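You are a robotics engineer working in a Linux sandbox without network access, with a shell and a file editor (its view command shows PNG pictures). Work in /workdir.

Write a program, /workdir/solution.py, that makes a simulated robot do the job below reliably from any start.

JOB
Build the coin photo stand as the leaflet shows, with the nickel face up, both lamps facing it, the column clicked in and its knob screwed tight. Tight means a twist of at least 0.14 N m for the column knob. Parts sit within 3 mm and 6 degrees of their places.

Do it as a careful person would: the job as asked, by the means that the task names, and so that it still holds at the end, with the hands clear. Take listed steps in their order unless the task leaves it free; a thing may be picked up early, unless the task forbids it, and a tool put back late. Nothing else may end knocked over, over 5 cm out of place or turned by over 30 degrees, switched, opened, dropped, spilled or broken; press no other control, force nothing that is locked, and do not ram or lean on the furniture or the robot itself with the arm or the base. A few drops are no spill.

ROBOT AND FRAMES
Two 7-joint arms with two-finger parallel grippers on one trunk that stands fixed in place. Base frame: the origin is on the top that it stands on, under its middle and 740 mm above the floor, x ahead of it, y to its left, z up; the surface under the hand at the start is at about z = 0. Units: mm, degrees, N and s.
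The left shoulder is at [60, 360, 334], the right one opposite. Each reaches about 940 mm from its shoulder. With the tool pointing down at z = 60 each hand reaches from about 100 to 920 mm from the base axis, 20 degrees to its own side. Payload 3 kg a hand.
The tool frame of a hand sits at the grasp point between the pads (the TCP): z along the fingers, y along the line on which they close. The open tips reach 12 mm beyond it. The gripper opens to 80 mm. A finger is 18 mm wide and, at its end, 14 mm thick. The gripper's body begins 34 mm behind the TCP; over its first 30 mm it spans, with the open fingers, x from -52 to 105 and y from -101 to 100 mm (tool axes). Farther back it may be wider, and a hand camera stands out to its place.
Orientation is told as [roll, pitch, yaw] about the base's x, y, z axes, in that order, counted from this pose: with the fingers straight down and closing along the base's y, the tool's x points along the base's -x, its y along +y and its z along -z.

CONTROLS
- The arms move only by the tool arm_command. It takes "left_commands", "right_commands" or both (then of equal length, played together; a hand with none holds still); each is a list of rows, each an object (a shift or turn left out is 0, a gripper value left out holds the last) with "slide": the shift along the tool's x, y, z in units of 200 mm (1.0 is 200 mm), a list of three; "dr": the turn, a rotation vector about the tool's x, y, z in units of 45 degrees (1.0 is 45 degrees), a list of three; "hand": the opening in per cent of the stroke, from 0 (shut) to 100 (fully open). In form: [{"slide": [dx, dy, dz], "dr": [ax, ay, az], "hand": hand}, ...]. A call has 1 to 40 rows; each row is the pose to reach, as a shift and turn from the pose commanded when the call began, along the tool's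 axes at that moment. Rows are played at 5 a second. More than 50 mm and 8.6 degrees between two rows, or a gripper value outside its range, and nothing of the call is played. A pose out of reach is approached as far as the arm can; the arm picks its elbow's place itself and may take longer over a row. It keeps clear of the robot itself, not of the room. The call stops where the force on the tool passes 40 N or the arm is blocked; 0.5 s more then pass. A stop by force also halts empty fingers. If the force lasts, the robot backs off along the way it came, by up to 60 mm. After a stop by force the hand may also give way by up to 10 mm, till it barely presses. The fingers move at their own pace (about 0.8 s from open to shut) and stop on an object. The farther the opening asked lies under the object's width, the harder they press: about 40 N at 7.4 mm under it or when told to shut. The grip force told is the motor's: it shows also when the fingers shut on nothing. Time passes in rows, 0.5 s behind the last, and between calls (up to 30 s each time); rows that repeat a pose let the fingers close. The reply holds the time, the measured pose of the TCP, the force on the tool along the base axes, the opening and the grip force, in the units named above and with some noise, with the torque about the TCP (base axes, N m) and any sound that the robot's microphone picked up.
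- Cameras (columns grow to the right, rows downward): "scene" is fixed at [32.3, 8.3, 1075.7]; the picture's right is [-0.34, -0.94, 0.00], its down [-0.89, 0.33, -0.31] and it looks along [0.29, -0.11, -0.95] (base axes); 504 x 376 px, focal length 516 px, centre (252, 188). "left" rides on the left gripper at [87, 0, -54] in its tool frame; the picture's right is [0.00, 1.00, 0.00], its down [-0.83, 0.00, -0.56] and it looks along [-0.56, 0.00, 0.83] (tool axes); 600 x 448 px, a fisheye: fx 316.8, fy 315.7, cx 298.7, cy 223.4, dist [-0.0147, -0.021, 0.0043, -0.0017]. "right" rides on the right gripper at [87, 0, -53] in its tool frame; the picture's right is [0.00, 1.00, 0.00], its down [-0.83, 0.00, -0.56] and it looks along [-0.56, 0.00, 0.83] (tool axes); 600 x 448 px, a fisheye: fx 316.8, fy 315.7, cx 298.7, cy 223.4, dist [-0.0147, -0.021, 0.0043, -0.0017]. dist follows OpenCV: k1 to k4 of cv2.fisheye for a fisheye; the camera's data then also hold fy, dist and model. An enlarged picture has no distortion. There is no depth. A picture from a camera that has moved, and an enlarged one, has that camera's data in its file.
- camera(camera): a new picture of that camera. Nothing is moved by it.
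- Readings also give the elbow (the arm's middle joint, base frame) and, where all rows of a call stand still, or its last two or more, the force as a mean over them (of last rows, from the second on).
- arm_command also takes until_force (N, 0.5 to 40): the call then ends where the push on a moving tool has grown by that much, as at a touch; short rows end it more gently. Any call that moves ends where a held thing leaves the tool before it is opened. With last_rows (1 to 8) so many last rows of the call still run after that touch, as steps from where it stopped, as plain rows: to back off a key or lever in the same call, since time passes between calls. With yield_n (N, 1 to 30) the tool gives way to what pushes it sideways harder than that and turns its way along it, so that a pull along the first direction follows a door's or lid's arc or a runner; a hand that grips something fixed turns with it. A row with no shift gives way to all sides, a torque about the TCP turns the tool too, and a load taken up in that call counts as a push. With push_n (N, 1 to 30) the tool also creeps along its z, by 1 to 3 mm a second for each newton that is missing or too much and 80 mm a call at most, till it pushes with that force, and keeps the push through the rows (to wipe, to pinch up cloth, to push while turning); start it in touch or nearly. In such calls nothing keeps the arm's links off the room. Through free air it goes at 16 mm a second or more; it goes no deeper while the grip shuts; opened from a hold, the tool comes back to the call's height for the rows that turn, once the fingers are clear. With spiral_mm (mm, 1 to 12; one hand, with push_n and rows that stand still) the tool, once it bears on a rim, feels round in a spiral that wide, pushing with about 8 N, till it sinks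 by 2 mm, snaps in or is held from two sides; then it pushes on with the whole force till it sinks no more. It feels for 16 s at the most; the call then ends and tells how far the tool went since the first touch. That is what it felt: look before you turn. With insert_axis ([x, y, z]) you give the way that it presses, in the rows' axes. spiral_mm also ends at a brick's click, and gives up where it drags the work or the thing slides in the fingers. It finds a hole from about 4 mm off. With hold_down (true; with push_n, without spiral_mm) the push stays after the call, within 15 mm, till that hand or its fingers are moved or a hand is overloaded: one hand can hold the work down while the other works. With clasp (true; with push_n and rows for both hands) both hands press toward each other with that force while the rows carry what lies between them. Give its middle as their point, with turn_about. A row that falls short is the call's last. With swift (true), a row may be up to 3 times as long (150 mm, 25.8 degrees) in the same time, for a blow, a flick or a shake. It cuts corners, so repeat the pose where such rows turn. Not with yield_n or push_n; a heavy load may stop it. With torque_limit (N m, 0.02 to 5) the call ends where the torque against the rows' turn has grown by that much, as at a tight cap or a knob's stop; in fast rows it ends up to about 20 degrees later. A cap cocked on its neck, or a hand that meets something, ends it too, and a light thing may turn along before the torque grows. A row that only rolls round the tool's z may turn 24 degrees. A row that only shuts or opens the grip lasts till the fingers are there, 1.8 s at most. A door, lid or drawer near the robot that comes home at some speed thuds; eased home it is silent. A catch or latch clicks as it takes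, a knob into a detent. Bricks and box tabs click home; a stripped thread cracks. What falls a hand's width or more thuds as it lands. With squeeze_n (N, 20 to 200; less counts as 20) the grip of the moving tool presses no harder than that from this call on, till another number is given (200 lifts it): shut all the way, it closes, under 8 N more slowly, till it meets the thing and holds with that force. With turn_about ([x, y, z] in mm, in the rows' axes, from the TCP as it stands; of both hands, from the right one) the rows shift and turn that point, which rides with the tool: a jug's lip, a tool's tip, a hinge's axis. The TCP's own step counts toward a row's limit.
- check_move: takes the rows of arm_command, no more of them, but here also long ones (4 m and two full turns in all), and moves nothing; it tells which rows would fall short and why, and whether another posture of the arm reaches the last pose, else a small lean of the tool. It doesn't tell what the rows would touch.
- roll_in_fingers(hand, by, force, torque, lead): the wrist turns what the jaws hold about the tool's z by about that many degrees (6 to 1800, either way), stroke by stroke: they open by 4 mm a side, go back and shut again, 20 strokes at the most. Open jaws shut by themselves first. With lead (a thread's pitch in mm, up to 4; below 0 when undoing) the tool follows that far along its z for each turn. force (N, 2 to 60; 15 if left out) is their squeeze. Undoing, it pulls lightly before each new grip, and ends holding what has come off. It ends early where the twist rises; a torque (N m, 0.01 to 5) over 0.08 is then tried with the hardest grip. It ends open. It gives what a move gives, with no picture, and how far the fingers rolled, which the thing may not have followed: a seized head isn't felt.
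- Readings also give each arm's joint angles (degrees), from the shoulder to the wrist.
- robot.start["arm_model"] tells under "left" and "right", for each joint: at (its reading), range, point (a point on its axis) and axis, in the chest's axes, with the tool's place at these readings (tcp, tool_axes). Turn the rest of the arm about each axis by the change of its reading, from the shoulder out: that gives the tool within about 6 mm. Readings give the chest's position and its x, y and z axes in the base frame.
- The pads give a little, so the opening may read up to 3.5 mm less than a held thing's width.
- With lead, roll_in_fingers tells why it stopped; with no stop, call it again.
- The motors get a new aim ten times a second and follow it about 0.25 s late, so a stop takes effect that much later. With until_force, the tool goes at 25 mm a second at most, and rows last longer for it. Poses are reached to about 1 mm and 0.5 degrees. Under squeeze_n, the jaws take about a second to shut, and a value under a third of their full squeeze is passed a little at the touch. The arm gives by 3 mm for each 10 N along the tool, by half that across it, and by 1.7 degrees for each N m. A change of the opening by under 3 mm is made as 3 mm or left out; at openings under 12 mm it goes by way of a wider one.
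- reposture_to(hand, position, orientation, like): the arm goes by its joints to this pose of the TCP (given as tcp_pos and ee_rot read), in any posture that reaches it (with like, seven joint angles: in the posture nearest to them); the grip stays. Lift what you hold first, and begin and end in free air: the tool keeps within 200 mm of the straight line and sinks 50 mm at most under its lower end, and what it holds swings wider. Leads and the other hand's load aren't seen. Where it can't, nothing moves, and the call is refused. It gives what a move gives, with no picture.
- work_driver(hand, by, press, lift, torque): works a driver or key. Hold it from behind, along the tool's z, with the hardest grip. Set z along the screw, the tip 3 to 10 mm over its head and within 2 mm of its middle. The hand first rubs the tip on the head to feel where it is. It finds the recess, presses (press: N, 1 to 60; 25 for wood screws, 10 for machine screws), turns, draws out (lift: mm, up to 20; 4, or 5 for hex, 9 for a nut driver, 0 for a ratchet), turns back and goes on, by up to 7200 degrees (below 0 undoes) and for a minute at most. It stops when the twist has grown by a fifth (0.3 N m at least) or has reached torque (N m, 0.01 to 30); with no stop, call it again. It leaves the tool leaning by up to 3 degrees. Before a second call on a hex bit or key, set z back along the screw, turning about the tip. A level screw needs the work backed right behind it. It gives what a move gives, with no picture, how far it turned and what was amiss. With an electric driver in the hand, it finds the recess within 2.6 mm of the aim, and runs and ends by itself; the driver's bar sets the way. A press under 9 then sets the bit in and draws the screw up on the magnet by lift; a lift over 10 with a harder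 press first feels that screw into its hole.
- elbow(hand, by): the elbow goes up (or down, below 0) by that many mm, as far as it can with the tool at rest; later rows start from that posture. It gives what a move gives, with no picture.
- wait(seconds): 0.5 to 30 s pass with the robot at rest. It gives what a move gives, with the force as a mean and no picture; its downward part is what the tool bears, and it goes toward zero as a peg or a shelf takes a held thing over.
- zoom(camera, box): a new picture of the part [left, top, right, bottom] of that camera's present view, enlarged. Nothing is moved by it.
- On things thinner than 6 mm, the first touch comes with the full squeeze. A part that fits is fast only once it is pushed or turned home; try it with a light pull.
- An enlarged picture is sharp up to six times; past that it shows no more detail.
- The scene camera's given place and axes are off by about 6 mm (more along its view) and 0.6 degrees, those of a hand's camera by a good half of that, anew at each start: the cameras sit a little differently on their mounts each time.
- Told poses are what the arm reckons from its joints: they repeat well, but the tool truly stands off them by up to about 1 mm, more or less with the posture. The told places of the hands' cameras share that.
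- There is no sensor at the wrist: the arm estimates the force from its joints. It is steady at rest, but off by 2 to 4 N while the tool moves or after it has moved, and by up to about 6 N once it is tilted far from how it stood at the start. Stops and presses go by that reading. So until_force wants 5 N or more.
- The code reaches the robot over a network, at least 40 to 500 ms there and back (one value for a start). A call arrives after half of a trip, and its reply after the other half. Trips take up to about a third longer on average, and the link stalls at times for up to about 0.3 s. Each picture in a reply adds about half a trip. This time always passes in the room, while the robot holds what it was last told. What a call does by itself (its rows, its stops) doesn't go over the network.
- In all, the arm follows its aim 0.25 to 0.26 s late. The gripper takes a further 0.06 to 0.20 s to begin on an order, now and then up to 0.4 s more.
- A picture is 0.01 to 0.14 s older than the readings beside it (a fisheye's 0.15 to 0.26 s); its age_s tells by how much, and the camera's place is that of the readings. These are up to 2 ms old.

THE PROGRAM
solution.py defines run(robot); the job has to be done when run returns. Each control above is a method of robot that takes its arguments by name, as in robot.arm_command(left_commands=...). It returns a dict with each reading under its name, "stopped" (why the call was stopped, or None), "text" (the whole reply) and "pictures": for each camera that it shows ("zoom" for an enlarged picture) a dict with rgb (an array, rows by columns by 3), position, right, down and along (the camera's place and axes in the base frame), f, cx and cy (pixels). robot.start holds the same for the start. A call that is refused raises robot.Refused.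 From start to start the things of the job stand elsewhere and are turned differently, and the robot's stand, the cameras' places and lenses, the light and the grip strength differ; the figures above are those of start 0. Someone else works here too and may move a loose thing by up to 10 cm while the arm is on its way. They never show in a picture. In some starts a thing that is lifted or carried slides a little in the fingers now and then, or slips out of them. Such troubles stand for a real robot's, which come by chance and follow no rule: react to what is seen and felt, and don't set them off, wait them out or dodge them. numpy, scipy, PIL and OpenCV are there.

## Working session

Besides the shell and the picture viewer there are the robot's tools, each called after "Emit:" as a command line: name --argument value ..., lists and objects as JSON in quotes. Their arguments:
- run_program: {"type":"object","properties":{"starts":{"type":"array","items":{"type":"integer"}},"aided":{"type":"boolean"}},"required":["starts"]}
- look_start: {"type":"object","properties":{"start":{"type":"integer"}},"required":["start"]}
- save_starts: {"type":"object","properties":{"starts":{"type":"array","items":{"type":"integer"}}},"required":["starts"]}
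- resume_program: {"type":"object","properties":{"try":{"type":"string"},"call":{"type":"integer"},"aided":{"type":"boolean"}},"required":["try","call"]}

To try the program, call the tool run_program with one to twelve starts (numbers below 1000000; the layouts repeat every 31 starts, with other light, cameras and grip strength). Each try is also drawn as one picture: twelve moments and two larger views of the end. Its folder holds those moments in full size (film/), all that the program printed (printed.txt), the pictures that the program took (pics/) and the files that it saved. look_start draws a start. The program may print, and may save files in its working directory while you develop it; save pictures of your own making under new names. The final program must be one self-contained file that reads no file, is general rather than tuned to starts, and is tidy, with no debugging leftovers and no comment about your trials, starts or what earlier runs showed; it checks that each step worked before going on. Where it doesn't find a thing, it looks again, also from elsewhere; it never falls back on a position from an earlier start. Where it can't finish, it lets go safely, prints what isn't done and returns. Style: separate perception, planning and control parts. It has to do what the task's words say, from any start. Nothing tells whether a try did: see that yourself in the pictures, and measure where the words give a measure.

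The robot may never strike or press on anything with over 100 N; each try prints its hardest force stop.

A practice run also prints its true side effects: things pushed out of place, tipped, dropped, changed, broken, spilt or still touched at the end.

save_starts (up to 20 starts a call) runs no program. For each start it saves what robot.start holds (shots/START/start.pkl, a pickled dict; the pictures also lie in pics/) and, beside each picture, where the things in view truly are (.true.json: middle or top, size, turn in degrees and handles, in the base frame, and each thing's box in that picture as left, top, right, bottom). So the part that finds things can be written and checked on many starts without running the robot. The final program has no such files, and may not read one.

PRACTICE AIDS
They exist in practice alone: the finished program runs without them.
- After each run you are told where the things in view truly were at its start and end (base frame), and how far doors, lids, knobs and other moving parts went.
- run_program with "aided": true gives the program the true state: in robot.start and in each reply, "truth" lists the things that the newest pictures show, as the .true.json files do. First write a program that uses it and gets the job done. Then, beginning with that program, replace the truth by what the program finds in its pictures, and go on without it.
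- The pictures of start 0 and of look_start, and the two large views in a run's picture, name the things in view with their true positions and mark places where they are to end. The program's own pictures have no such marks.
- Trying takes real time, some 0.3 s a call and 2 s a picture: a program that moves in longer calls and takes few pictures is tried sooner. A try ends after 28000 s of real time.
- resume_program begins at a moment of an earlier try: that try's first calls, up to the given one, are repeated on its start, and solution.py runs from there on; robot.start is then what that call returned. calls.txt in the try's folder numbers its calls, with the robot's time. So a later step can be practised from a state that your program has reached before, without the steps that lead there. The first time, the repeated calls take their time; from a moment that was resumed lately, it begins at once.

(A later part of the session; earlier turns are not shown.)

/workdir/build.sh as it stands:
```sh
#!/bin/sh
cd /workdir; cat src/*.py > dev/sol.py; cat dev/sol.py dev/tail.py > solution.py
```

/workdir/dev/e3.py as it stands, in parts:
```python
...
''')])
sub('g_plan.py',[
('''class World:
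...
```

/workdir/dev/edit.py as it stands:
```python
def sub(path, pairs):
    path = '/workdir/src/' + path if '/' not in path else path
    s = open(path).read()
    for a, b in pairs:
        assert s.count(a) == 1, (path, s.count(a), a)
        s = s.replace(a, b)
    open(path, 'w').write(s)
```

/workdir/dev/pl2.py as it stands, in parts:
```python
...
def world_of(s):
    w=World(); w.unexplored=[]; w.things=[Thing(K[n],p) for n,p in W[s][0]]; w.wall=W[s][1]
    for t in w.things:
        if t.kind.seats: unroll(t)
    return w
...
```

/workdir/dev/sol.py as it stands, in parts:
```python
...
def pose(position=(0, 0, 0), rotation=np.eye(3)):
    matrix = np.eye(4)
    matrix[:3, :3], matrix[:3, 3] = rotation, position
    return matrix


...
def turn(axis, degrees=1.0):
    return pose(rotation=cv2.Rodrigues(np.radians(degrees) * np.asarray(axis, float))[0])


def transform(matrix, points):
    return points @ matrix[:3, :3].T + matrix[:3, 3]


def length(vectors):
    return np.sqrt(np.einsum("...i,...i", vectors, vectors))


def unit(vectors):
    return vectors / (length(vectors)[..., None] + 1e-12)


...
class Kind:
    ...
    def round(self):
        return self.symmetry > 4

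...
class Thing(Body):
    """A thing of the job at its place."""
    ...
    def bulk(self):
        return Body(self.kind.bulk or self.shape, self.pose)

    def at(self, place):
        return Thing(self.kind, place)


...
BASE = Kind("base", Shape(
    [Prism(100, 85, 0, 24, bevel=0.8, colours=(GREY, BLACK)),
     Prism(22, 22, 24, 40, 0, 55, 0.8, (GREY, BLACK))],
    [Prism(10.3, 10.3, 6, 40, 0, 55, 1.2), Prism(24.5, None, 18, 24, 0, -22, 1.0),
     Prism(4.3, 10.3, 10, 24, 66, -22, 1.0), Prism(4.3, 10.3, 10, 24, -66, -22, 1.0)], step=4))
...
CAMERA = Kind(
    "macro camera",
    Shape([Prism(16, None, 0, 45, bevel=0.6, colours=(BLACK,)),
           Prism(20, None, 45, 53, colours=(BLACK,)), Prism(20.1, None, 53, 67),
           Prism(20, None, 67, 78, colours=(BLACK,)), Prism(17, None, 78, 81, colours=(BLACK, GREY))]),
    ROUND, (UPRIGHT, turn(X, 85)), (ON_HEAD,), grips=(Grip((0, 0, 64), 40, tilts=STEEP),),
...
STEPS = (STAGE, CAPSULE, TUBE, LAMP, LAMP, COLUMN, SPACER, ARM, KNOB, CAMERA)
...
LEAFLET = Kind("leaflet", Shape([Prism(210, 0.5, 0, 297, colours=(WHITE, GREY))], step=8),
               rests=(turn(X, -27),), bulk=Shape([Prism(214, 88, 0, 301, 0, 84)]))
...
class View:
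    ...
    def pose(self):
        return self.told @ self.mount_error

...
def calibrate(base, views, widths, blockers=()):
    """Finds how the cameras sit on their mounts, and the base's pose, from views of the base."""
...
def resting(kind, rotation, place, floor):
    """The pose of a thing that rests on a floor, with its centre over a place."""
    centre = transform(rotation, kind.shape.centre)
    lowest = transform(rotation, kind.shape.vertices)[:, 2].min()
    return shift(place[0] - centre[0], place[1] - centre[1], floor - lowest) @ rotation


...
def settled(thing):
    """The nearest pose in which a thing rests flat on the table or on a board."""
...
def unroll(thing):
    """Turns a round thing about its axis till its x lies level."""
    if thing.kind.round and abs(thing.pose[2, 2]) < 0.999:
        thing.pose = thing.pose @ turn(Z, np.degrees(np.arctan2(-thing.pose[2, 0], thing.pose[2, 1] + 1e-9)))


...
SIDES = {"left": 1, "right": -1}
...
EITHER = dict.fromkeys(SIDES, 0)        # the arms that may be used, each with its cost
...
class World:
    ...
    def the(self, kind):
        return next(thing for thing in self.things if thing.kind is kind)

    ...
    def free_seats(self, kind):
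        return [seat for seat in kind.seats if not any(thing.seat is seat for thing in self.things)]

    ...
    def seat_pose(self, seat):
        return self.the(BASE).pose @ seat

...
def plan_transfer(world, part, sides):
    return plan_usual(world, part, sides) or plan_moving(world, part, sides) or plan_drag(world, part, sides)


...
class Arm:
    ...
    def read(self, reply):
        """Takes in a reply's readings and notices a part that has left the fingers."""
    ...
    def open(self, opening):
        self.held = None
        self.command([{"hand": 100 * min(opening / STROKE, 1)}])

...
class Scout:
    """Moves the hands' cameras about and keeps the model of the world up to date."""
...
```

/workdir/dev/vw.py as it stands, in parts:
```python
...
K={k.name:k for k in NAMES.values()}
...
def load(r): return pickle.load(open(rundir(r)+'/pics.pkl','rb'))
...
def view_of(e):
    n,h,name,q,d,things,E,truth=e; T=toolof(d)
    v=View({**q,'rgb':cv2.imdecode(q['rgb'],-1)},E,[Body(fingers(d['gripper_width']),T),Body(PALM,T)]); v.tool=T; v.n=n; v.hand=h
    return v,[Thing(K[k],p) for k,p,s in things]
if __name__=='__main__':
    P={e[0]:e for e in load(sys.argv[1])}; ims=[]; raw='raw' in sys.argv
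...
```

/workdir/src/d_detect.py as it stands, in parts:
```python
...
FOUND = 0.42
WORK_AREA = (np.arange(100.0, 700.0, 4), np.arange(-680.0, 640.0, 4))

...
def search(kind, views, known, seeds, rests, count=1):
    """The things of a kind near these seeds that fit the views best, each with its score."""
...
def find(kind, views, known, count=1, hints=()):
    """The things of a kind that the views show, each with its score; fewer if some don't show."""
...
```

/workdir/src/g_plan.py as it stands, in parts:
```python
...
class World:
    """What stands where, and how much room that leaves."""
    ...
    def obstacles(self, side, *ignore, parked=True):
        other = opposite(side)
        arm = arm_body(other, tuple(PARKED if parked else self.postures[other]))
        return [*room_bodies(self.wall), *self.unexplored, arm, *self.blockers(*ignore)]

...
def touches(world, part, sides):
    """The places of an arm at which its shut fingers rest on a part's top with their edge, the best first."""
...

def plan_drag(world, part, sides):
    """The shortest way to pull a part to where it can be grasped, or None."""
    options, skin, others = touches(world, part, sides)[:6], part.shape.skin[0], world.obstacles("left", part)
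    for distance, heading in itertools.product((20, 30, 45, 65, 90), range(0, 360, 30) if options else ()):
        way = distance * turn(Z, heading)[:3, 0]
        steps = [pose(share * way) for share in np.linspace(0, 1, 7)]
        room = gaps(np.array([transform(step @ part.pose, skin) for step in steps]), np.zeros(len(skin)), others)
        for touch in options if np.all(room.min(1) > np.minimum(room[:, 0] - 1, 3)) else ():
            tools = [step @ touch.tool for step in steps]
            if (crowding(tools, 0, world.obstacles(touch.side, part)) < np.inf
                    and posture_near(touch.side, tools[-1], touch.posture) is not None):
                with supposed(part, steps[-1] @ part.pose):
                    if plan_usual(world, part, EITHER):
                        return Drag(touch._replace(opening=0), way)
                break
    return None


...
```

```bash
cd /workdir/dev && grep -n "def is_flat" -A8 ../src/e_track.py; grep -n "def settled" -A16 ../src/e_track.py; grep -n "def unroll" -A12 ../src/e_track.py; python3 - <<'E'
from edit import sub
sub('d_detect.py',[('np.arange(100.0, 700.0, 4)','np.arange(100.0, 770.0, 4)')])
sub('g_plan.py',[
('''    """The shortest way to pull a part to where it can be grasped, or None."""
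    options, skin, others = touches(world, part, sides)[:6], part.shape.skin[0], world.obstacles("left", part)
    for distance, heading in itertools.product((20, 30, 45, 65, 90), range(0, 360, 30) if options else ()):
        way = distance * turn(Z, heading)[:3, 0]
''','''    """The shortest way to pull a part to where it can be grasped, or None; one that would roll goes lengthwise."""
    options, skin, others = touches(world, part, sides)[:6], part.shape.skin[0], world.obstacles("left", part)
    rolls = part.kind.round and abs(part.pose[2, 2]) < 0.3
    ahead, headings = (unit(part.pose[:3, 2] * (1, 1, 0)), (0, 180)) if rolls else (X, range(0, 360, 30))
    for distance, heading in itertools.product((20, 30, 45, 65, 90, 130), headings if options else ()):
        way = transform(turn(Z, heading), distance * ahead)
''')])
E
cd .. && ./build.sh && cd dev && cat > reg.py <<'E'
from vw import *
import re
def one(r):
    log=open(f'/workdir/runs/{r}/log.txt').read()
    if '# == ' not in log: return
    P=load(r); n=int(re.findall(r'^(\d+) ',log[:log.index('# == ')],re.M)[-1]); n0=int(re.findall(r'^(\d+) ',log[:log.index('# found')],re.M)[-1])
    ref=next(e for e in P if e[0]>n+2)[5]; E={h:np.eye(4) for h in SIDES}
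    V=[view_of((*e[:6],E[e[1]],None))[0] for e in P if e[0]<=n0][1:]
    s=Scout.__new__(Scout); w=s.world=World(); t=time.time()
    w.things=[th for _,th in find(BASE,V,[])]; calibrate(w.things[0],V,(8,5,3,2,1.2,.8)); s.search(V)
    bad=[]
    for k,p,_ in ref:
        d=min([length(th.centre-Thing(K[k],p).centre) for th in w.things if th.kind.name==k],default=999)
        if d>8: bad.append((k,round(d)))
    print(r,'%.0fs'%(time.time()-t),bad,flush=True)
if __name__=='__main__':
    from multiprocessing import Pool
    with Pool(2,maxtasksperchild=1) as p: p.map(one,[d.split('/')[-2] for a in sys.argv[1:] for d in sorted(glob.glob(f'/workdir/runs/{a}*/pics.pkl'))],1)
E
OMP_NUM_THREADS=1 timeout 570 python3 reg.py 045 046 047 050 | tr '\n' '|'
```

```text
29:def is_flat(thing, lean=9):
30-    flat = thing.at(settled(thing))
31-    return angle_between(flat.pose[2, :3], thing.pose[2, :3]) < lean and abs(flat.centre[2] - thing.centre[2]) < 5
32-
33-
34-def unroll(thing):
35-    """Turns a round thing about its axis till its x lies level."""
36-    if thing.kind.round and abs(thing.pose[2, 2]) < 0.999:
37-        thing.pose = thing.pose @ turn(Z, np.degrees(np.arctan2(-thing.pose[2, 0], thing.pose[2, 1] + 1e-9)))
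18:def settled(thing):
19-    """The nearest pose in which a thing rests flat on the table or on a board."""
20-    kind = thing.kind
21-    place, rest = min(itertools.product(same_poses(thing), kind.rests + kind.rare_rests),
22-                      key=lambda pair: angle_between(pair[0][2, :3], pair[1][2, :3]))
23-    rotation = align(place[:3, :3] @ rest[2, :3], Z) @ pose(rotation=place[:3, :3])
24-    flat = min((resting(kind, rotation, thing.centre, floor) for floor in (0, BOARD_TOP)),
25-               key=lambda flat: abs(transform(flat, kind.shape.centre)[2] - thing.centre[2]))
26-    return flat @ inverse(place) @ thing.pose
27-
28-
29-def is_flat(thing, lean=9):
30-    flat = thing.at(settled(thing))
31-    return angle_between(flat.pose[2, :3], thing.pose[2, :3]) < lean and abs(flat.centre[2] - thing.centre[2]) < 5
32-
33-
34-def unroll(thing):
34:def unroll(thing):
35-    """Turns a round thing about its axis till its x lies level."""
36-    if thing.kind.round and abs(thing.pose[2, 2]) < 0.999:
37-        thing.pose = thing.pose @ turn(Z, np.degrees(np.arctan2(-thing.pose[2, 0], thing.pose[2, 1] + 1e-9)))
38-
39-
40-def sunk(thing, blockers):
41-    """How deep a thing's model reaches into the table or into the body of another thing."""
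42-    corners = transform(thing.pose, thing.shape.vertices)
43-    gaps = [body.shape.solids[0].distance(transform(inverse(body.pose), corners)) for body in blockers]
44-    return -np.min([corners[:, 2], *gaps])
45-
46-
045_start3100 24s []|045_start3101 27s []|045_start3102 25s []|045_start3104 24s []|045_start3105 25s []|045_start3106 24s []|046_start3104 25s []|046_start3107 24s []|046_start3109 24s []|046_start3108 32s []|046_start3111 23s []|046_start3110 34s []|047_start3112 24s []|047_start3114 25s []|047_start3115 23s []|047_start3116 32s []|047_start3118 22s []|047_start3120 23s []|050_start118 21s []|050_start141 21s []|050_start149 20s []|050_start25 20s []|050_start54 23s []|050_start56 20s []|
```

```bash
cd /workdir/dev && cat > t51.py <<'E'
from pl2 import *
def one(i):
    rng=np.random.default_rng(i); s=sorted(W)[i%len(W)]; w=world_of(s)
    for k in STEPS[:-1]:
        p=next(t for t in w.things if t.kind is k and t.seat is None); p.seat=w.free_seats(k)[0]; p.pose=w.seat_pose(p.seat)
    c=w.the(CAMERA)
    while True:
        xy=np.array([rng.uniform(200,750),rng.uniform(w.wall+20,450),0]); fl=8*any(b.bulk.distance(xy+4*Z)<0 for b in w.things if 'board' in b.kind.name)
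        c.pose=resting(CAMERA,turn(Z,rng.uniform(0,360))@CAMERA.rests[1],xy,fl)
        P=transform(c.pose,c.shape.skin[0])
        if min(b.distance(P).min() for b in w.obstacles('left',c))>-0.5: break
    out=[]; t0=time.time()
    for it in range(5):
        unroll(c); tr=plan_transfer(w,c,EITHER)
        if tr is None: out.append('NONE'); break
        if isinstance(tr,Drag): c.pose=pose(tr.way)@c.pose; out.append('drag%.0f'%length(tr.way)); continue
        out.append('c%.0f'%tr.cost)
        if tr.seat is not None: break
        c.pose=settled(c.at(tr.goal))
    print(s,xy[:2].round(),*(['wall%.0f leaf%.0f'%(xy[1]-w.wall,w.the(LEAFLET).bulk.distance(xy+20*Z))] if 'NONE' in out else []),*out,'%.0fs'%(time.time()-t0),end=' | ',flush=True)
if __name__=='__main__':
    from multiprocessing import Pool
    with Pool(2) as p: p.map(one,range(44),1)
E
OMP_NUM_THREADS=1 timeout 570 python3 t51.py
```

```text
0 [ 550. -366.] c13 0s | 1 [482. 400.] c11 c1 4s | 2 [ 344. -263.] c26 c5 12s | 4 [ 641. -555.] c13 0s | 5 [ 357. -514.] c13 0s | 6 [406. 435.] c19 1s | 3 [ 247. -481.] c30 c8 12s | 8 [380. 437.] c12 0s | 7 [544. 345.] c12 c1 6s | 10 [ 726. -514.] c14 0s | 11 [ 216. -503.] c39 c8 7s | 12 [338. 391.] c12 0s | 9 [ 679. -277.] wall312 leaf69 NONE 14s | 13 [ 344. -488.] c19 c13 6s | 15 [225.  15.] c26 c1 10s | 14 [ 657. -195.] drag30 c11 c15 25s | 16 [681. 286.] c9 c23 c1 19s | 17 [ 665. -355.] c25 c1 6s | 19 [431. 367.] c12 0s | 20 [254. 435.] c30 c1 4s | 18 [420. 148.] c26 c1 15s | 23 [ 433. -540.] c6 c24 c8 21s | 0 [ 311. -424.] c28 c1 10s | 1 [479.   9.] wall592 leaf45 NONE 6s | 2 [324. 213.] c37 c2 7s | 3 [592. 222.] c13 0s | 4 [378. 366.] c13 c3 8s | 25 [668. 294.] c9 c10 c14 45s | 6 [ 346. -612.] c24 c4 10s | 7 [ 330. -132.] c13 1s | 8 [ 697. -492.] c17 1s | 9 [ 453.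 -246.] c13 c1 9s | 5 [669. 333.] wall922 leaf45 NONE 22s | 11 [684. 338.] c17 c1 3s | 10 [444. -75.] c25 c1 11s | 13 [ 299. -161.] c14 c1 9s | 12 [ 721. -557.] wall128 leaf220 NONE 23s | 15 [ 467. -312.] c14 1s | 16 [ 283. -414.] c17 1s | 14 [ 587. -238.] c6 c26 c1 18s | 17 [ 602. -401.] c7 c26 c2 14s | 19 [ 584. -562.] c6 c23 c1 12s | 18 [655. 289.] c9 c23 c1 17s | 20 [ 559. -613.] c4 c25 c1 20s | 
```

```bash
cd /workdir/dev && python3 - <<'E'
from edit import sub
sub('g_plan.py',[
('''def plan_drag(world, part, sides):
    """The shortest way to pull a part to where it can be grasped, or None; one that would roll goes lengthwise."""
''','''def drag_ways(part):
    """The ways along which a part may be pulled, the shortest first; those on which it would roll come last."""
    rolls = part.kind.round and abs(part.pose[2, 2]) < 0.3
    ahead = unit(part.pose[:3, 2] * (1, 1, 0)) if rolls else X
    ways = [transform(turn(Z, heading), distance * ahead)
            for distance in (20, 30, 45, 65, 90, 130) for heading in range(0, 360, 30)]
    return sorted(ways, key=lambda way: rolls and abs(unit(way) @ ahead) < 0.9)


def plan_drag(world, part, sides):
    """The best way to pull a part to where it can be grasped, or None."""
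'''),
('''    rolls = part.kind.round and abs(part.pose[2, 2]) < 0.3
    ahead, headings = (unit(part.pose[:3, 2] * (1, 1, 0)), (0, 180)) if rolls else (X, range(0, 360, 30))
    for distance, heading in itertools.product((20, 30, 45, 65, 90, 130), headings if options else ()):
        way = transform(turn(Z, heading), distance * ahead)
''','''    for way in drag_ways(part) if options else ():
''')])
E
cd .. && ./build.sh && python3 dev/final.py && cd dev && OMP_NUM_THREADS=1 python3 -c "
from t51 import *
for i in (9,24,28,35,14): one(i)"
```

```text
unused def run
undefined [] 2541 lines
9 [ 679. -277.] drag20 c10 c24 c2 41s | 1 [479.   9.] wall592 leaf45 NONE 16s | 5 [669. 333.] drag65 c18 c1 71s | 12 [ 721. -557.] drag45 c9 c24 c1 87s | 14 [ 657. -195.] drag30 c11 c15 24s | 
```

Emit:
run_program --starts '[25,87,18,48,3106,56]'

```text
start 25: the program ran to its end; ended at 1155 s after 804 calls; force stops 0; side effects: none; picture: runs/051_start25/film.png
truly, at the start (base frame, mm): photo stand base middle [281.0, 89.0, 20.0], turned 3.0 degrees; coin stage middle [279.0, 311.0, 18.0], turned 75.0 degrees; nickel capsule middle [280.0, 386.0, 13.0], turned -88.0 degrees; diffuser tube middle [394.0, 296.0, 28.0], turned -88.0 degrees; plug-in lamp middle [331.0, 434.0, 44.0], turned -35.0 degrees; plug-in lamp middle [435.0, 454.0, 44.0], turned -170.0 degrees; height spacer middle [318.0, -253.0, 46.0], turned 58.0 degrees; camera arm middle [319.0, -155.0, 18.0], turned -15.0 degrees; macro camera middle [152.0, -137.0, 19.0], turned -91.0 degrees; square column middle [405.0, -105.0, 80.0], turned -90.0 degrees; column knob middle [204.0, -196.0, 15.0], turned -33.0 degrees; photo stand leaflet middle [604.0, 11.0, 133.0], turned -86.0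 degrees; stage parts board middle [342.0, 349.0, 11.0], turned -88.0 degrees; camera parts board middle [335.0, -170.0, 14.0], turned -90.0 degrees
truly, at the end (base frame, mm): photo stand base middle [268.0, 93.0, 20.0], turned 8.0 degrees; coin stage middle [271.0, 71.0, 28.0], turned 156.0 degrees; nickel capsule middle [271.0, 71.0, 39.0], turned 71.0 degrees; diffuser tube middle [270.0, 71.0, 44.0], turned 132.0 degrees; plug-in lamp middle [206.0, 62.0, 46.0], turned 98.0 degrees; plug-in lamp middle [336.0, 81.0, 46.0], turned -81.0 degrees; height spacer middle [259.0, 148.0, 78.0], turned 9.0 degrees; camera arm middle [265.0, 108.0, 124.0], turned 9.0 degrees; macro camera middle [152.0, -137.0, 19.0], turned -91.0 degrees; column knob middle [260.0, 147.0, 150.0], turned 46.0 degrees
Trying again: the knob is not where it was.
Trying again: the knob is not where it was.
Stopped: a part can't be found. Not done: knob, macro camera.

start 87: the program ran to its end; ended at 1062 s after 629 calls; force stops 0; side effects: none; picture: runs/051_start87/film.png
truly, at the start (base frame, mm): photo stand base middle [281.0, 89.0, 20.0], turned 3.0 degrees; coin stage middle [279.0, 311.0, 18.0], turned 75.0 degrees; nickel capsule middle [280.0, 386.0, 13.0], turned -88.0 degrees; diffuser tube middle [394.0, 296.0, 28.0], turned -88.0 degrees; plug-in lamp middle [331.0, 435.0, 44.0], turned -35.0 degrees; plug-in lamp middle [435.0, 454.0, 44.0], turned -170.0 degrees; height spacer middle [318.0, -253.0, 46.0], turned 58.0 degrees; camera arm middle [319.0, -155.0, 18.0], turned -15.0 degrees; macro camera middle [152.0, -137.0, 19.0], turned -91.0 degrees; square column middle [405.0, -105.0, 80.0], turned -90.0 degrees; column knob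 middle [204.0, -196.0, 15.0], turned -33.0 degrees; stage parts board middle [342.0, 349.0, 11.0], turned -88.0 degrees; photo stand leaflet middle [604.0, 12.0, 133.0], turned -86.0 degrees; camera parts board middle [335.0, -170.0, 14.0], turned -90.0 degrees
truly, at the end (base frame, mm): photo stand base middle [281.0, 90.0, 20.0], turned 3.0 degrees; coin stage middle [282.0, 68.0, 28.0], turned -162.0 degrees; nickel capsule middle [283.0, 68.0, 39.0], turned -55.0 degrees; diffuser tube middle [282.0, 68.0, 44.0], turned 6.0 degrees; plug-in lamp middle [216.0, 64.0, 46.0], turned 93.0 degrees; plug-in lamp middle [348.0, 71.0, 46.0], turned -87.0 degrees; height spacer middle [278.0, 145.0, 78.0], turned 3.0 degrees; camera arm middle [280.0, 105.0, 125.0], turned 3.0 degrees; macro camera middle [282.0, 68.0, 130.0], turned -8.0 degrees; column knob middle [278.0, 144.0, 146.0], turned -14.0 degrees
The stand is built.

start 18: the program ran to its end; ended at 1154 s after 579 calls; force stops 0; side effects: none; picture: runs/051_start18/film.png
truly, at the start (base frame, mm): photo stand base middle [343.0, -37.0, 20.0], turned -168.0 degrees; coin stage middle [231.0, 172.0, 18.0], turned -31.0 degrees; nickel capsule middle [220.0, 307.0, 10.0], turned -69.0 degrees; diffuser tube middle [373.0, 221.0, 28.0], turned 134.0 degrees; plug-in lamp middle [293.0, 286.0, 16.0], turned 115.0 degrees; plug-in lamp middle [437.0, 263.0, 44.0], turned 79.0 degrees; height spacer middle [421.0, -305.0, 46.0], turned 127.0 degrees; camera arm middle [330.0, -240.0, 18.0], turned 0.0 degrees; macro camera middle [348.0, -454.0, 19.0], turned 179.0 degrees; square column middle [405.0, -205.0, 80.0], turned -90.0 degrees; column knob middle [241.0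, -286.0, 18.0], turned -91.0 degrees; camera parts board middle [335.0, -270.0, 14.0], turned -90.0 degrees; photo stand leaflet middle [628.0, -17.0, 133.0], turned -95.0 degrees; stage parts board middle [339.0, 252.0, 11.0], turned -90.0 degrees
truly, at the end (base frame, mm): photo stand base middle [343.0, -37.0, 20.0], turned -168.0 degrees; coin stage middle [338.0, -16.0, 28.0], turned 26.0 degrees; nickel capsule middle [339.0, -16.0, 39.0], turned -166.0 degrees; diffuser tube middle [338.0, -15.0, 44.0], turned 129.0 degrees; plug-in lamp middle [403.0, -2.0, 46.0], turned -78.0 degrees; plug-in lamp middle [274.0, -29.0, 46.0], turned 102.0 degrees; height spacer middle [354.0, -91.0, 78.0], turned -78.0 degrees; camera arm middle [346.0, -52.0, 125.0], turned -168.0 degrees; macro camera middle [338.0, -16.0, 129.0], turned -157.0 degrees; square column middle [354.0, -91.0, 78.0], turned -78.0 degrees; column knob middle [354.0, -91.0, 146.0], turned -5.0 degrees
The stand is built.

start 48: the program ran to its end; ended at 900 s after 548 calls; force stops 0; side effects: none; picture: runs/051_start48/film.png
truly, at the start (base frame, mm): photo stand base middle [343.0, 102.0, 20.0], turned -88.0 degrees; coin stage middle [275.0, 261.0, 18.0], turned -142.0 degrees; nickel capsule middle [275.0, 432.0, 13.0], turned 127.0 degrees; diffuser tube middle [392.0, 314.0, 28.0], turned 127.0 degrees; plug-in lamp middle [274.0, 369.0, 44.0], turned -107.0 degrees; plug-in lamp middle [367.0, 226.0, 24.0], turned 175.0 degrees; height spacer middle [416.0, -233.0, 46.0], turned 17.0 degrees; camera arm middle [225.0, -120.0, 18.0], turned 161.0 degrees; macro camera middle [324.0, -256.0, 49.0], turned 33.0 degrees; square column middle [372.0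, -93.0, 80.0], turned -76.0 degrees; column knob middle [219.0, -253.0, 18.0], turned 153.0 degrees; photo stand leaflet middle [620.0, 27.0, 133.0], turned -89.0 degrees; camera parts board middle [320.0, -173.0, 14.0], turned -76.0 degrees; stage parts board middle [335.0, 345.0, 11.0], turned -90.0 degrees
truly, at the end (base frame, mm): photo stand base middle [343.0, 102.0, 20.0], turned -88.0 degrees; coin stage middle [320.0, 101.0, 28.0], turned 144.0 degrees; nickel capsule middle [320.0, 101.0, 39.0], turned -129.0 degrees; diffuser tube middle [320.0, 101.0, 44.0], turned 9.0 degrees; plug-in lamp middle [318.0, 167.0, 46.0], turned 2.0 degrees; plug-in lamp middle [323.0, 35.0, 46.0], turned -178.0 degrees; height spacer middle [398.0, 104.0, 78.0], turned 92.0 degrees; camera arm middle [358.0, 102.0, 125.0], turned -88.0 degrees; macro camera middle [321.0, 101.0, 130.0], turned -130.0 degrees; column knob middle [398.0, 104.0, 146.0], turned -101.0 degrees
The stand is built.

start 3106: the program ran to its end; ended at 1221 s after 733 calls; force stops 0; side effects: none; picture: runs/051_start3106/film.png
truly, at the start (base frame, mm): photo stand base middle [304.0, -153.0, 20.0], turned 160.0 degrees; coin stage middle [250.0, 12.0, 18.0], turned -44.0 degrees; nickel capsule middle [221.0, 149.0, 11.0], turned -37.0 degrees; diffuser tube middle [349.0, 87.0, 28.0], turned 140.0 degrees; plug-in lamp middle [277.0, 240.0, 36.0], turned -146.0 degrees; plug-in lamp middle [518.0, 132.0, 18.0], turned 151.0 degrees; height spacer middle [455.0, -278.0, 16.0], turned -46.0 degrees; camera arm middle [297.0, -354.0, 18.0], turned 60.0 degrees; macro camera middle [329.0, -500.0, 49.0], turned 20.0 degrees; square column middle [412.0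, -375.0, 80.0], turned -93.0 degrees; column knob middle [211.0, -479.0, 17.0], turned 62.0 degrees; photo stand leaflet middle [627.0, -149.0, 133.0], turned -77.0 degrees; camera parts board middle [339.0, -437.0, 14.0], turned -93.0 degrees; stage parts board middle [335.0, 95.0, 11.0], turned -90.0 degrees
truly, at the end (base frame, mm): photo stand base middle [303.0, -153.0, 20.0], turned 160.0 degrees; coin stage middle [311.0, -132.0, 28.0], turned -169.0 degrees; nickel capsule middle [311.0, -132.0, 39.0], turned -84.0 degrees; diffuser tube middle [311.0, -132.0, 44.0], turned -135.0 degrees; plug-in lamp middle [249.0, -110.0, 46.0], turned 70.0 degrees; plug-in lamp middle [373.0, -155.0, 46.0], turned -110.0 degrees; height spacer middle [284.0, -205.0, 78.0], turned -20.0 degrees; camera arm middle [298.0, -167.0, 125.0], turned 160.0 degrees; macro camera middle [310.0, -133.0, 129.0], turned -45.0 degrees; square column middle [284.0, -205.0, 78.0], turned 160.0 degrees; column knob middle [284.0, -205.0, 146.0], turned 175.0 degrees
Trying again: the lamp is not where it was.
The stand is built.

start 56: the program ran to its end; ended at 1134 s after 682 calls; force stops 0; side effects: none; picture: runs/051_start56/film.png
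truly, at the start (base frame, mm): photo stand base middle [281.0, 89.0, 20.0], turned 3.0 degrees; coin stage middle [279.0, 311.0, 18.0], turned 75.0 degrees; nickel capsule middle [280.0, 386.0, 13.0], turned -88.0 degrees; diffuser tube middle [394.0, 296.0, 28.0], turned -88.0 degrees; plug-in lamp middle [331.0, 435.0, 44.0], turned -35.0 degrees; plug-in lamp middle [435.0, 454.0, 44.0], turned -170.0 degrees; height spacer middle [318.0, -253.0, 46.0], turned 58.0 degrees; camera arm middle [319.0, -155.0, 18.0], turned -15.0 degrees; macro camera middle [152.0, -137.0, 19.0], turned -91.0 degrees; square column middle [405.0, -105.0, 80.0], turned -90.0 degrees; column knob middle [204.0, -196.0, 15.0], turned -33.0 degrees; photo stand leaflet middle [604.0, 12.0, 133.0], turned -86.0 degrees; stage parts board middle [342.0, 349.0, 11.0], turned -88.0 degrees; camera parts board middle [335.0, -170.0, 14.0], turned -90.0 degrees
truly, at the end (base frame, mm): photo stand base middle [281.0, 89.0, 20.0], turned 3.0 degrees; coin stage middle [282.0, 67.0, 28.0], turned 78.0 degrees; nickel capsule middle [281.0, 67.0, 39.0], turned -159.0 degrees; diffuser tube middle [282.0, 67.0, 44.0], turned -99.0 degrees; plug-in lamp middle [216.0, 64.0, 46.0], turned 93.0 degrees; plug-in lamp middle [348.0, 71.0, 46.0], turned -87.0 degrees; height spacer middle [277.0, 144.0, 78.0], turned 3.0 degrees; camera arm middle [279.0, 104.0, 125.0], turned 2.0 degrees; macro camera middle [281.0, 68.0, 130.0], turned 12.0 degrees; column knob middle [278.0, 144.0, 146.0], turned 132.0 degrees
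Trying again: the lamp is not where it was.
Trying again: the knob is not where it was.
Trying again: the macro camera is not where it was.
The stand is built.
```

```bash
cd /workdir && grep -n "# ==\|SETBACK\|# plan\|# base\|# found" runs/051_start25/log.txt | awk -F: '$1>330' | cut -c1-170 | tail -50
```

```text
335:   # base 0.57 [-1.6  -2.13 -0.32 -0.06 -0.02 -0.  ]
340:   # base 0.6 [ 0.24  0.1  -0.03 -0.   -0.    0.05]
352:   # == camera arm 0
357:   # plan [ 318.54 -154.81   18.33] [0. 0. 1.] right 0.01 4.06 0.01 seat
373:   # base 0.78 [ 2.09  1.76 -0.58 -0.01 -0.05  0.13]
378:   # base 0.69 [-0.64 -0.01  1.01 -0.    0.07 -0.02]
390:   # == knob 0
405:   # SETBACK the knob is not where it was
406:   # == knob 1
418:   # found knob 0.62 [ 126.27 -248.27   10.01] [-0.07  0.03  1.  ]
427:   # plan [ 126.16 -247.6     8.84] [-0.  0.  1.] left 45.0 DRAG [20.  0.  0.]
440:   # == knob 2
449:   # plan [ 146.   -247.37    9.08] [0. 0. 1.] left 45.0 21.62 45.0 [ 290. -380.    0.]
478:   # == knob 3
483:   # plan [ 290.81 -377.8     9.08] [-0.  0.  1.] left 0.0 14.51 0.03 seat
502:   # base 0.57 [-1.    0.57 -0.41  0.   -0.05  0.08]
507:   # base 0.56 [ 0.06  0.09 -0.07 -0.    0.01 -0.  ]
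517:   # == knob 4
527:   # SETBACK the knob is not where it was
528:   # == knob 5
```

View /workdir/runs/051_start25/film.png

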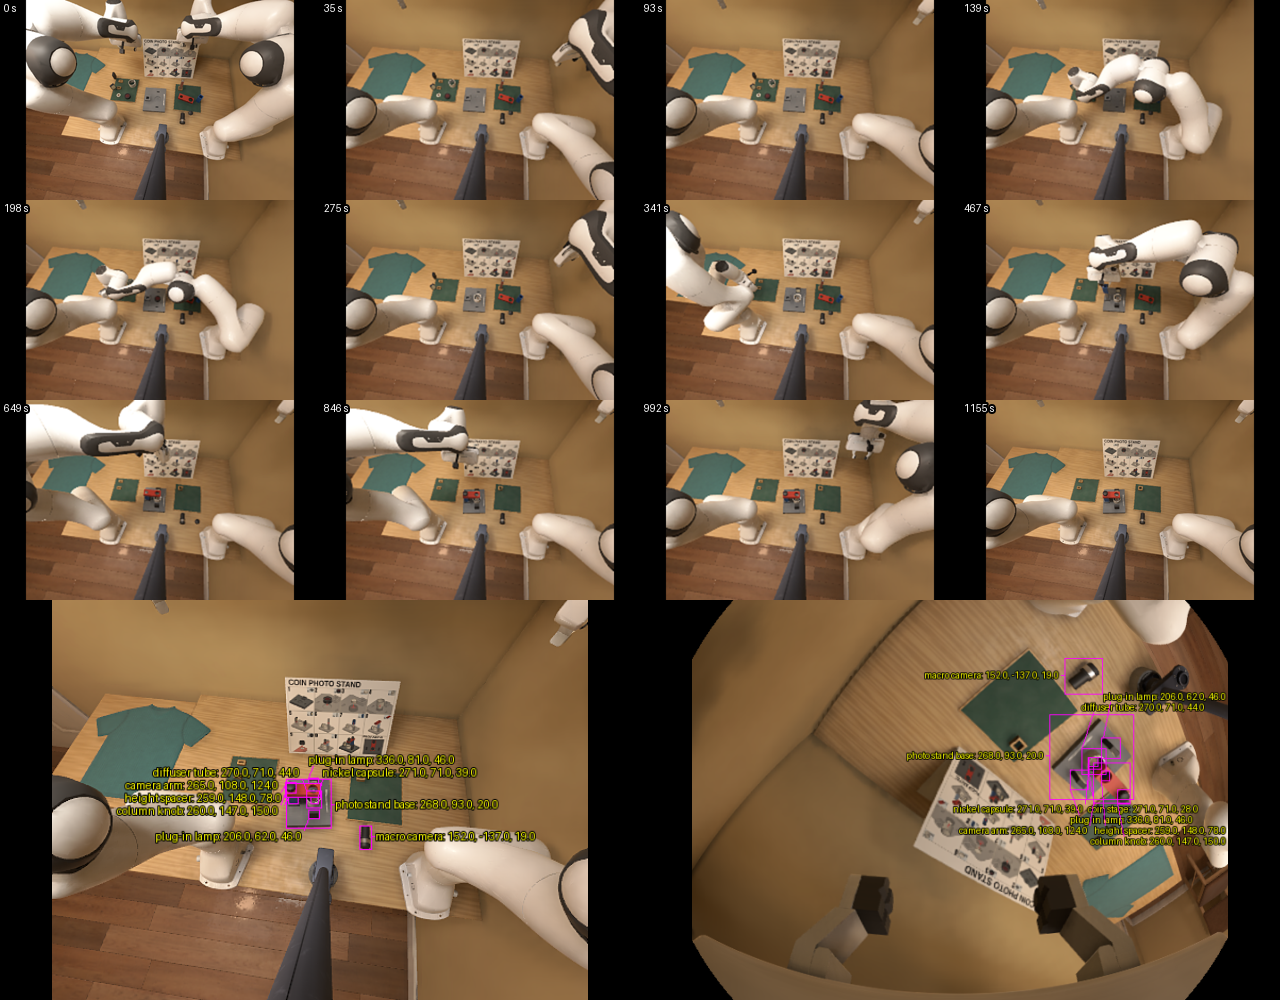

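```bash
cd /workdir && sed -n 495,540p runs/051_start25/log.txt | grep -v "^[0-9]* camera" | cut -c1-620; grep -h " roll " runs/04[4-9]*/log.txt runs/05*/log.txt | sed -E 's/.*lead=1.0//' | cut -c1-330 | tail -8
```

```text
504 t705 repo l  [285.  -14.9 158.8] [ -20.  -23. -158.] q [-26,69,85,127,-46,82,-70] w 32.6 g 26.0 F [-1.6 -1.4 -0.4] M [-0.25 -0.14 -0.09] dq2  
505 t707 repo l  [279.7 142.9 252.6] [  0.   0. 168.] q [-69,81,117,161,-62,90,-98] w 32.6 g 26.2 F [-0.9 -1.2  0.6] M [-0.08 -0.16  0.27] dq0  
506 reposture_to REFUSED it found no way there; nothing moved {'position': [279.0, 143.0, 192.0], 'orientation': [0.0, -0.0, 168.0], 'like': [-70.0, 81.0, 105.0, 164.0, -73.0, 85.0, -97.0]}
507    # check every row is in reach
508 t709 arm_ l commands=4 [279.3 143.3 192.7] [  0.   0. 168.] q [-75,65,110,165,-64,70,-102] w 32.6 g 25.9 F [-1.7  0.9  0.6] M [-0.42 -0.21  0.19]   
   # held 0.86 [ 1.22  0.19 -0.84 -0.1  -0.25  0.  ]
   # base 0.57 [-1.    0.57 -0.41  0.   -0.05  0.08]
   # room 1.77
513 t714 arm_ l commands=5 [277.6 144.3 172.2] [ -0.   0. 168.] w 32.6 g 26.5 F [-0.5  0.2  1.3] M [-0.12 -0.11  0.16]   
   # held 0.86 [-0.13  0.15  0.39 -0.08 -0.14 -0.  ]
   # base 0.56 [ 0.06  0.09 -0.07 -0.    0.01 -0.  ]
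   # room 2.1
518 t717 arm_ l commands=1 [277.5 144.  168.6] [ -0.   0. 168.] w 32.6 g 26.6 F [-1.5  0.2  1. ] M [-0.21 -0.14  0.25]   
   # miss [-0.18  0.5  -0.  ]
519 t719 arm_ l commands=12 il_force=9 [278.  144.2 157. ] [ -0.   0. 168.] w 32.4 g 26.3 F [-1.3  1.3  1.5] M [-0.16 -0.01  0.23]  STOP 
   # down [-0.73  0.15  7.47  0.08 -0.01 -0.12]
521 t762 roll l by=1800 force=20 torque=0.26 lead=1.0 [251.5 142.1 157.4] [  -2.   -7. -152.] w 32.6 g 17.0 F [ 4.2  4.6 -0.4] M [-0.19  0.03  0.12]  STOP stops so far: 1 stopped: the arm was blocked; the commanded pose is now the measured one fingers rolled: 470.0 strokes: 4
522 t764 arm_ l commands=1 [251.9 142.1 157.5] [  -2.   -7. -153.] w 47.5 g 0.0 F [-0.7 -0.5  2.4] M [-0.06  0.03 -0.07]   stops so far: 1
523 t766 arm_ l commands=6 [252.7 141.9 181.7] [  -2.   -5. -154.] w 47.5 g 0.1 F [-0.7  2.1  1.7] M [-0.33 -0.02 -0.03]   stops so far: 1
524 t766 arm_ l commands=1 [253.1 140.5 212.5] [  -2.   -5. -154.] w 47.5 g 0.1 F [-0.8  0.2 -1. ] M [-0.3   0.18  0.14]   stops so far: 1
   # == knob 4
525 t769 repo l  [460.5 217.7 219.2] [ -16.    3. -112.] q [-71,34,96,135,-36,73,-63] w 47.5 g 0.2 F [-0.6 -0.6  0.4] M [-0.15 -0.17 -0.01] dq1  stops so far: 1
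526 t771 repo l  [413.3 325.8 260.6] [-30.  40. -90.] q [-52,-4,70,133,-20,92,-55] w 47.5 g 0.0 F [ 0.6 -0.6  0.1] M [-0.45  0.1   0.13] dq4  stops so far: 1
527 t773 repo l  [318.4 309.5 454.3] [  0.  38. -44.] q [-21,-38,34,130,-5,112,-43] w 47.5 g 0.1 F [ 0.2 -0.8  2.3] M [-0.22 -0.01  0.12] dq3  stops so far: 1
528 t774 repo l  [366.7 360.1 642.6] [  0.  -0. -45.] q [1,-35,0,105,0,110,-45] w 47.5 g 0.0 F [-1.9 -0.5  0.5] M [-0.15 -0.27  0.01] dq1  stops so far: 1
529 t777 repo r  [ 293.6 -332.6  510.5] [21. 34. 75.] q [-18,-39,27,125,-10,121,-73] w 56.6 g 0.1 F [-3.1  0.9 -0.4] M [-0.16 -0.24  0.08] dq0  stops so far: 1
530 t779 repo r  [ 390.8 -103.5  386.7] [ 14.   3. 120.] q [20,-16,16,125,3,85,-84] w 56.6 g 0.1 F [-1.3 -1.9  1.1] M [ 0.09 -0.16  0.05] dq0  stops so far: 1
531 t780 repo r  [275.9 146.  238.4] [  0. -12. 150.] q [56,7,8,125,15,49,-96] w 56.6 g 0.0 F [-0.4 -1.2  1.8] M [ 0.17 -0.14 -0.02] dq2  stops so far: 1
   # inspect 0.39 [10.59 -3.82 10.96]
   # SETBACK the knob is not where it was
   # == knob 5
535 t783 repo r  [275.9 145.9 238.3] [  0. -12. 150.] q [56,7,8,125,15,48,-96] w 56.6 g 0.0 F [-1.3 -0.4  1.9] M [ 0.08 -0.16  0.01] dq2  stops so far: 1
539 t787 repo r  [276.6 141.9 238.1] [  -0.  -12. -120.] q [51,13,16,115,-2,65,-172] w 56.6 g 0.0 F [-2.2  0.2  0.2] M [-0.03 -0.1  -0.05] dq1  stops so far: 1
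   # seated 0.24 [-0.34 -0.25  2.53 -0.37 -0.62 -0.  ]
543 t790 repo r  [347.9 184.  218.3] [   0.  -12. -150.] q [56,24,6,101,4,66,-151] w 56.6 g 0.1 F [-2.4  0.2  0.9] M [-0.15 -0.25  0.16] dq3  stops so far: 1
546 t794 repo r  [312.1 171.  225.8] [ 11.  -0. 150.] q [54,20,11,107,-3,65,-84] w 56.6 g 0.0 F [-1.   0.9  0.3] M [-0.19  0.01  0.03] dq0  stops so far: 1
547 t797 repo r  [278.2 155.5 233.2] [-0. 12. 90.] q [54,15,15,113,-9,65,-16] w 56.6 g 0.0 F [-0.7 -0.2 -0.2] M [ 0.09 -0.05 -0.1 ] dq1  stops so far: 1
550 t801 repo r  [276.6 191.4 223.4] [  13.    1. -179.] q [49,22,24,105,-14,67,-102] w 56.6 g 0.1 F [-2.3 -1.  -0.8] M [-0.04 -0.35 -0.03] dq1  stops so far: 1
551 t804 repo r  [278.4 224.4 218.7] [  0. -12. -90.] q [43,30,33,97,-21,70,-187] w 56.6 g 0.0 F [-2.8 -1.4  0.7] M [-0.01 -0.41 -0.14] dq2  stops so far: 1
 [396.9 103.7 151.2] [ -1.  -0. 140.] w 50.6 g 0.1 F [-1.7 -2.2  1.3] M [ 0.39 -0.34 -0.28]   fingers rolled: 900.0 strokes: 6
 [397.5 103.5 154.8] [   0.    0. -147.] w 50.6 g 0.1 F [-0.9 -0.1  0.9] M [ 0.02 -0.3  -0.18]  STOP fingers rolled: 135.0 strokes: 3 stopped: the twist at the wrist rose to the torque asked for
 [275.8 145.2 155.9] [  2.  -8. -16.] w 52.5 g 0.1 F [ 0.6 -0.8  1.4] M [ 0.28  0.08 -0.08]   fingers rolled: 1010.0 strokes: 7
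 [277.3 144.4 151.9] [ -0.   0. -27.] w 50.5 g 0.1 F [-1.7 -1.7  0.6] M [ 0.39 -0.17  0.03]   fingers rolled: 910.0 strokes: 6
 [277.3 144.4 154.7] [  0.   0. 146.] w 50.5 g 0.1 F [-0.4  0.9 -0.6] M [ 0.16 -0.07  0.03]  STOP fingers rolled: 234.0 strokes: 4 stopped: the twist at the wrist rose to the torque asked for
 [279.6 144.6 157.8] [  8.  -3. 128.] w 53.5 g 0.0 F [1.1 0.1 1.6] M [-0.07  0.11 -0.07]  STOP stops so far: 1 stopped: the arm was blocked (hand on something outside); the commanded pose is now the measured one fingers rolled: 520.0 strokes: 4
 [278.1 144.6 151.5] [  0.  -0. -32.] w 51.3 g 0.2 F [-0.7  1.7 -1.2] M [-0.12  0.07 -0.02]   stops so far: 1 fingers rolled: 920.0 strokes: 6
 [278.6 145.2 154.8] [ 0.  0. 30.] w 51.6 g 0.0 F [-0.6  1.  -0.8] M [-0.17 -0.01 -0.08]  STOP stops so far: 1 fingers rolled: 672.0 strokes: 6 stopped: the twist at the wrist rose to the torque asked for
```

```bash
cd /workdir && sed -n 46,190p src/e_track.py
```

```text
def unlikely(thing, blockers):
    """How much it counts against a pose that the thing sinks into others or leans on nothing."""
    skin = transform(thing.pose, thing.shape.skin[0])
    afloat = 0 if is_flat(thing) else min([12] + [body.distance(skin).min() for body in blockers])
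    return 0.04 * max(1, sunk(thing, blockers)) + 0.015 * max(0, afloat - 3)


def leaning_fits(thing, views, blockers):
    """Fits of a thing that start from leaning it in all directions, each with its support."""
    flat = thing.at(settled(thing))
    for lean, heading in itertools.product((13, 27), range(0, 360, 60)):
        trial = thing.at(about(flat.centre, turn(turn(Z, heading)[:3, 0], lean)) @ flat.pose)
        trial.pose = pose(thing.centre - trial.centre) @ trial.pose
        yield fit_pose(trial, views, (4, 2.5, 1.5, 1, 0.6), trial.pose, (6, 6, 6, 8, 8, 8), blockers) - 0.03, trial


def measure(thing, views, blockers):
    """Refines a loose thing's pose; returns the share of its edges that the views support."""
    free = thing.at(thing.pose)
    tried = [(fit_pose(free, views, (1.8, 1, 0.6), thing.pose, (3, 3, 2, 4, 4, 8), blockers), free)]
    for flat in map(settled, filter(is_flat, (thing, free))):
        level = thing.at(flat)
        support = fit_pose(level, views, (3, 1.8, 1, 0.6), flat, (20, 20, 0.2, 0.05, 0.05, 20), blockers)
        tried.append((support + 0.05, level))
    if ranked(tried)[0][0] < 0.65:
        tried += leaning_fits(thing, views[:4], blockers)
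    support, best = max(tried, key=lambda entry: entry[0] - unlikely(entry[1], blockers))
    thing.pose = best.pose
    return support


def panel_evidence(lamp, views, blockers):
    """Above zero if a lamp's bright panel is where its model has it, below if it is on the other side."""
    face = np.array([(x, 8.6, z) for x in spread(-12, 12, 6) for z in spread(30, 64, 6)])
    evidence = 0.0
    for side, place in ((1, lamp.pose), (-1, lamp.pose @ turn(Z, 180))):
        points = transform(place, face)
        for view in views:
            seen = view.visible(points, blockers)
            facing = unit(view.pose[:3, 3] - points.mean(0)) @ place[:3, 1] - GRAZING
            if view.distortion is not None and facing > 0 and seen.any():
                shade = np.median(shades(255 * view.sample(view.rgb, view.project(points[seen]))), 0) - view.wood
                between = -0.9 + 0.65 * max(0, place[2, 1])     # a face that looks up gets more light
                evidence += side * facing * seen.mean() * np.clip((shade[2] - between) / 0.3, -1, 1)
    return evidence


def circle_shown(view, face, radius):
    """Above zero if a view shows a circle of this radius in the middle of a face, else below."""
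    points, tangents = Prism(radius, None, 0, 0).outline(1)
    offsets = np.array([[(x, y, 0)] for x in spread(-4, 4, 0.5) for y in spread(-4, 4, 0.5)])
    ways = view.project(transform(face, points + 0.1 * tangents)) - view.project(transform(face, points))
    pixels = view.project(transform(face, points + offsets))
    return view.sample(view.edge_map(8), pixels, headings_of(ways)).mean(1).max() - 0.58


def coin_shown(view, face, radius):
    """Above zero if the disc in the middle of a face shines like the coin, below if it is its black backing."""
    circles = (transform(face, Prism(radius + more, None, 0, 0).outline(1)[0]) for more in (-4, 2))
    disc, rim = (np.median(view.sample(view.rgb, view.project(circle)).mean(1)) + 1e-3 for circle in circles)
    return np.log(disc / rim / 0.28)


def mark_evidence(part, views, blockers):
    """Above zero if a round part's marked face is where its model has it, below if it is the other one."""
    (radius, marked), shown = part.kind.mark, coin_shown if part.kind is CAPSULE else circle_shown
    evidence = 0.0
    for view in views:
        to_eye = view.pose[:3, 3] - part.centre
        facing, pixels_per_mm = unit(to_eye) @ part.pose[:3, 2], view.focal[0] / length(to_eye)
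        face = part.pose @ shift(z=part.shape.high[2] * (facing > 0))
        mark = transform(face, Prism(radius, None, 0, 0).outline(1)[0])
        if pixels_per_mm > 4 and abs(facing) > 0.45 and view.visible(mark, blockers).mean() > 0.9:
            evidence += marked * facing * shown(view, face, radius)
    return evidence


def orient(part, views, blockers):
    """Turns a part's model round if its faces show that it lies the other way."""
    if part.kind is LAMP and panel_evidence(part, views, blockers) < -0.05:
        part.pose = part.pose @ turn(Z, 180)
    if part.kind.mark and mark_evidence(part, views, blockers) < 0:
        note("turned over", part.kind.name)
        part.pose = part.pose @ about(part.shape.centre, ON_HEAD)


def measure_held(part, tool, views, blockers):
    """Refines the pose of a part in the fingers, where it may have slid or swung, or sit askew."""
    def fit(slip, sways=(0.7, 0.3, 0.7), doubt=0.04):
        trial = part.at(tool @ slip @ inverse(tool) @ part.pose)
        support = fit_pose(trial, views, (2, 1.2, 0.7, 0.45), trial.pose, (2, 1, 2, *sways), blockers, tool[:3, :3])
        edges = sum(len(view.edge_points(trial, blockers)[0]) for view in views)
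        return np.sqrt(edges) * (support - 0.35 - doubt), trial.pose, support

    tried = [fit(np.eye(4), doubt=0)]
    tried += [fit(pose(way * turn(Y, heading)[:3, 2])) for way in (4, 9, 15) for heading in range(-80, 81, 40)]
    tried += [fit(shift(z=2) @ turn(Y, angle), (0.7, 3, 0.7)) for angle in (0, 8, -8, 18, -18)]
    if max(support for _, _, support in tried) < 0.6:
        tried += [fit(turn(turn(Y, heading)[:3, 2], 6), (3, 3, 3)) for heading in range(0, 360, 45)]
    note("held", support_in_place(part.at(ranked(tried)[0][1]), views, blockers), pose_to_twist(inverse(tool) @ ranked(tried)[0][1] @ inverse(part.pose) @ tool))
    part.pose = ranked(tried)[0][1]


def measure_base(base, views, blockers):
    """Refines the pose of the base, which stands flat on the table; returns its support."""
    level = pose(base.pose[:3, 3] * (1, 1, 0), (align(base.pose[:3, 2], Z) @ base.pose)[:3, :3])
    tried = []
    for widths in ((3, 1.8, 1, 0.5), (12, 8, 5, 3, 1.8, 1, 0.5)):
        trial = base.at(base.pose)
        support = fit_pose(trial, views, widths, level, (widths[0], widths[0], 0.3, 0.08, 0.08, 3), blockers)
        tried.append((support - 0.08 * bool(tried), trial.pose))
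    support, base.pose = ranked(tried)[0]
    return support


def find_at_seat(kind, goal, views, blockers):
    """The part that the views show in a seat or on the way down to it, or None."""
    tried = []
    for height in np.linspace(0, kind.entry, 3 + kind.entry // 20):
        trial = Thing(kind, shift(z=height) @ goal)
        support = fit_pose(trial, views, (3, 1.8, 1, 0.5), trial.pose, (0.4, 0.4, 4, 1, 1, 2), blockers)
        tried.append((support - 0.04 * bool(tried), trial))
    support, part = ranked(tried)[0]
    note("seated", support, pose_to_twist(inverse(goal) @ part.pose))
    orient(part, views, blockers)
    return part if support > 0.5 and part.pose[2, 3] > goal[2, 3] - 4 else None


def is_home(part, goal):
    """Whether a part is at its goal, all the way down and turned the right way."""
    off = pose_to_twist(inverse(goal) @ part.pose)
    return length(off[:2]) < 3 and off[2] < 3 and length(off[3:]) < 6


def support_in_place(thing, views, blockers):
    """The share of a thing's edges that the views support at the place where it is taken to be."""
    return fit_pose(thing.at(thing.pose), views, (3, 1.8, 1), thing.pose, (2, 2, 1, 1, 1, 2), blockers)


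def has_left(thing, views, blockers):
    """Whether the views that show a thing's place well agree that it isn't there."""
    views = [view for view in views if length(view.pose[:3, 3] - thing.centre) < 420
             and len(view.edge_points(thing, blockers)[0]) > 0.6 * len(thing.edges(view.pose[:3, 3])[0])]
    return bool(views) and all(support_in_place(thing, [view], blockers) < 0.3 for view in views)
```

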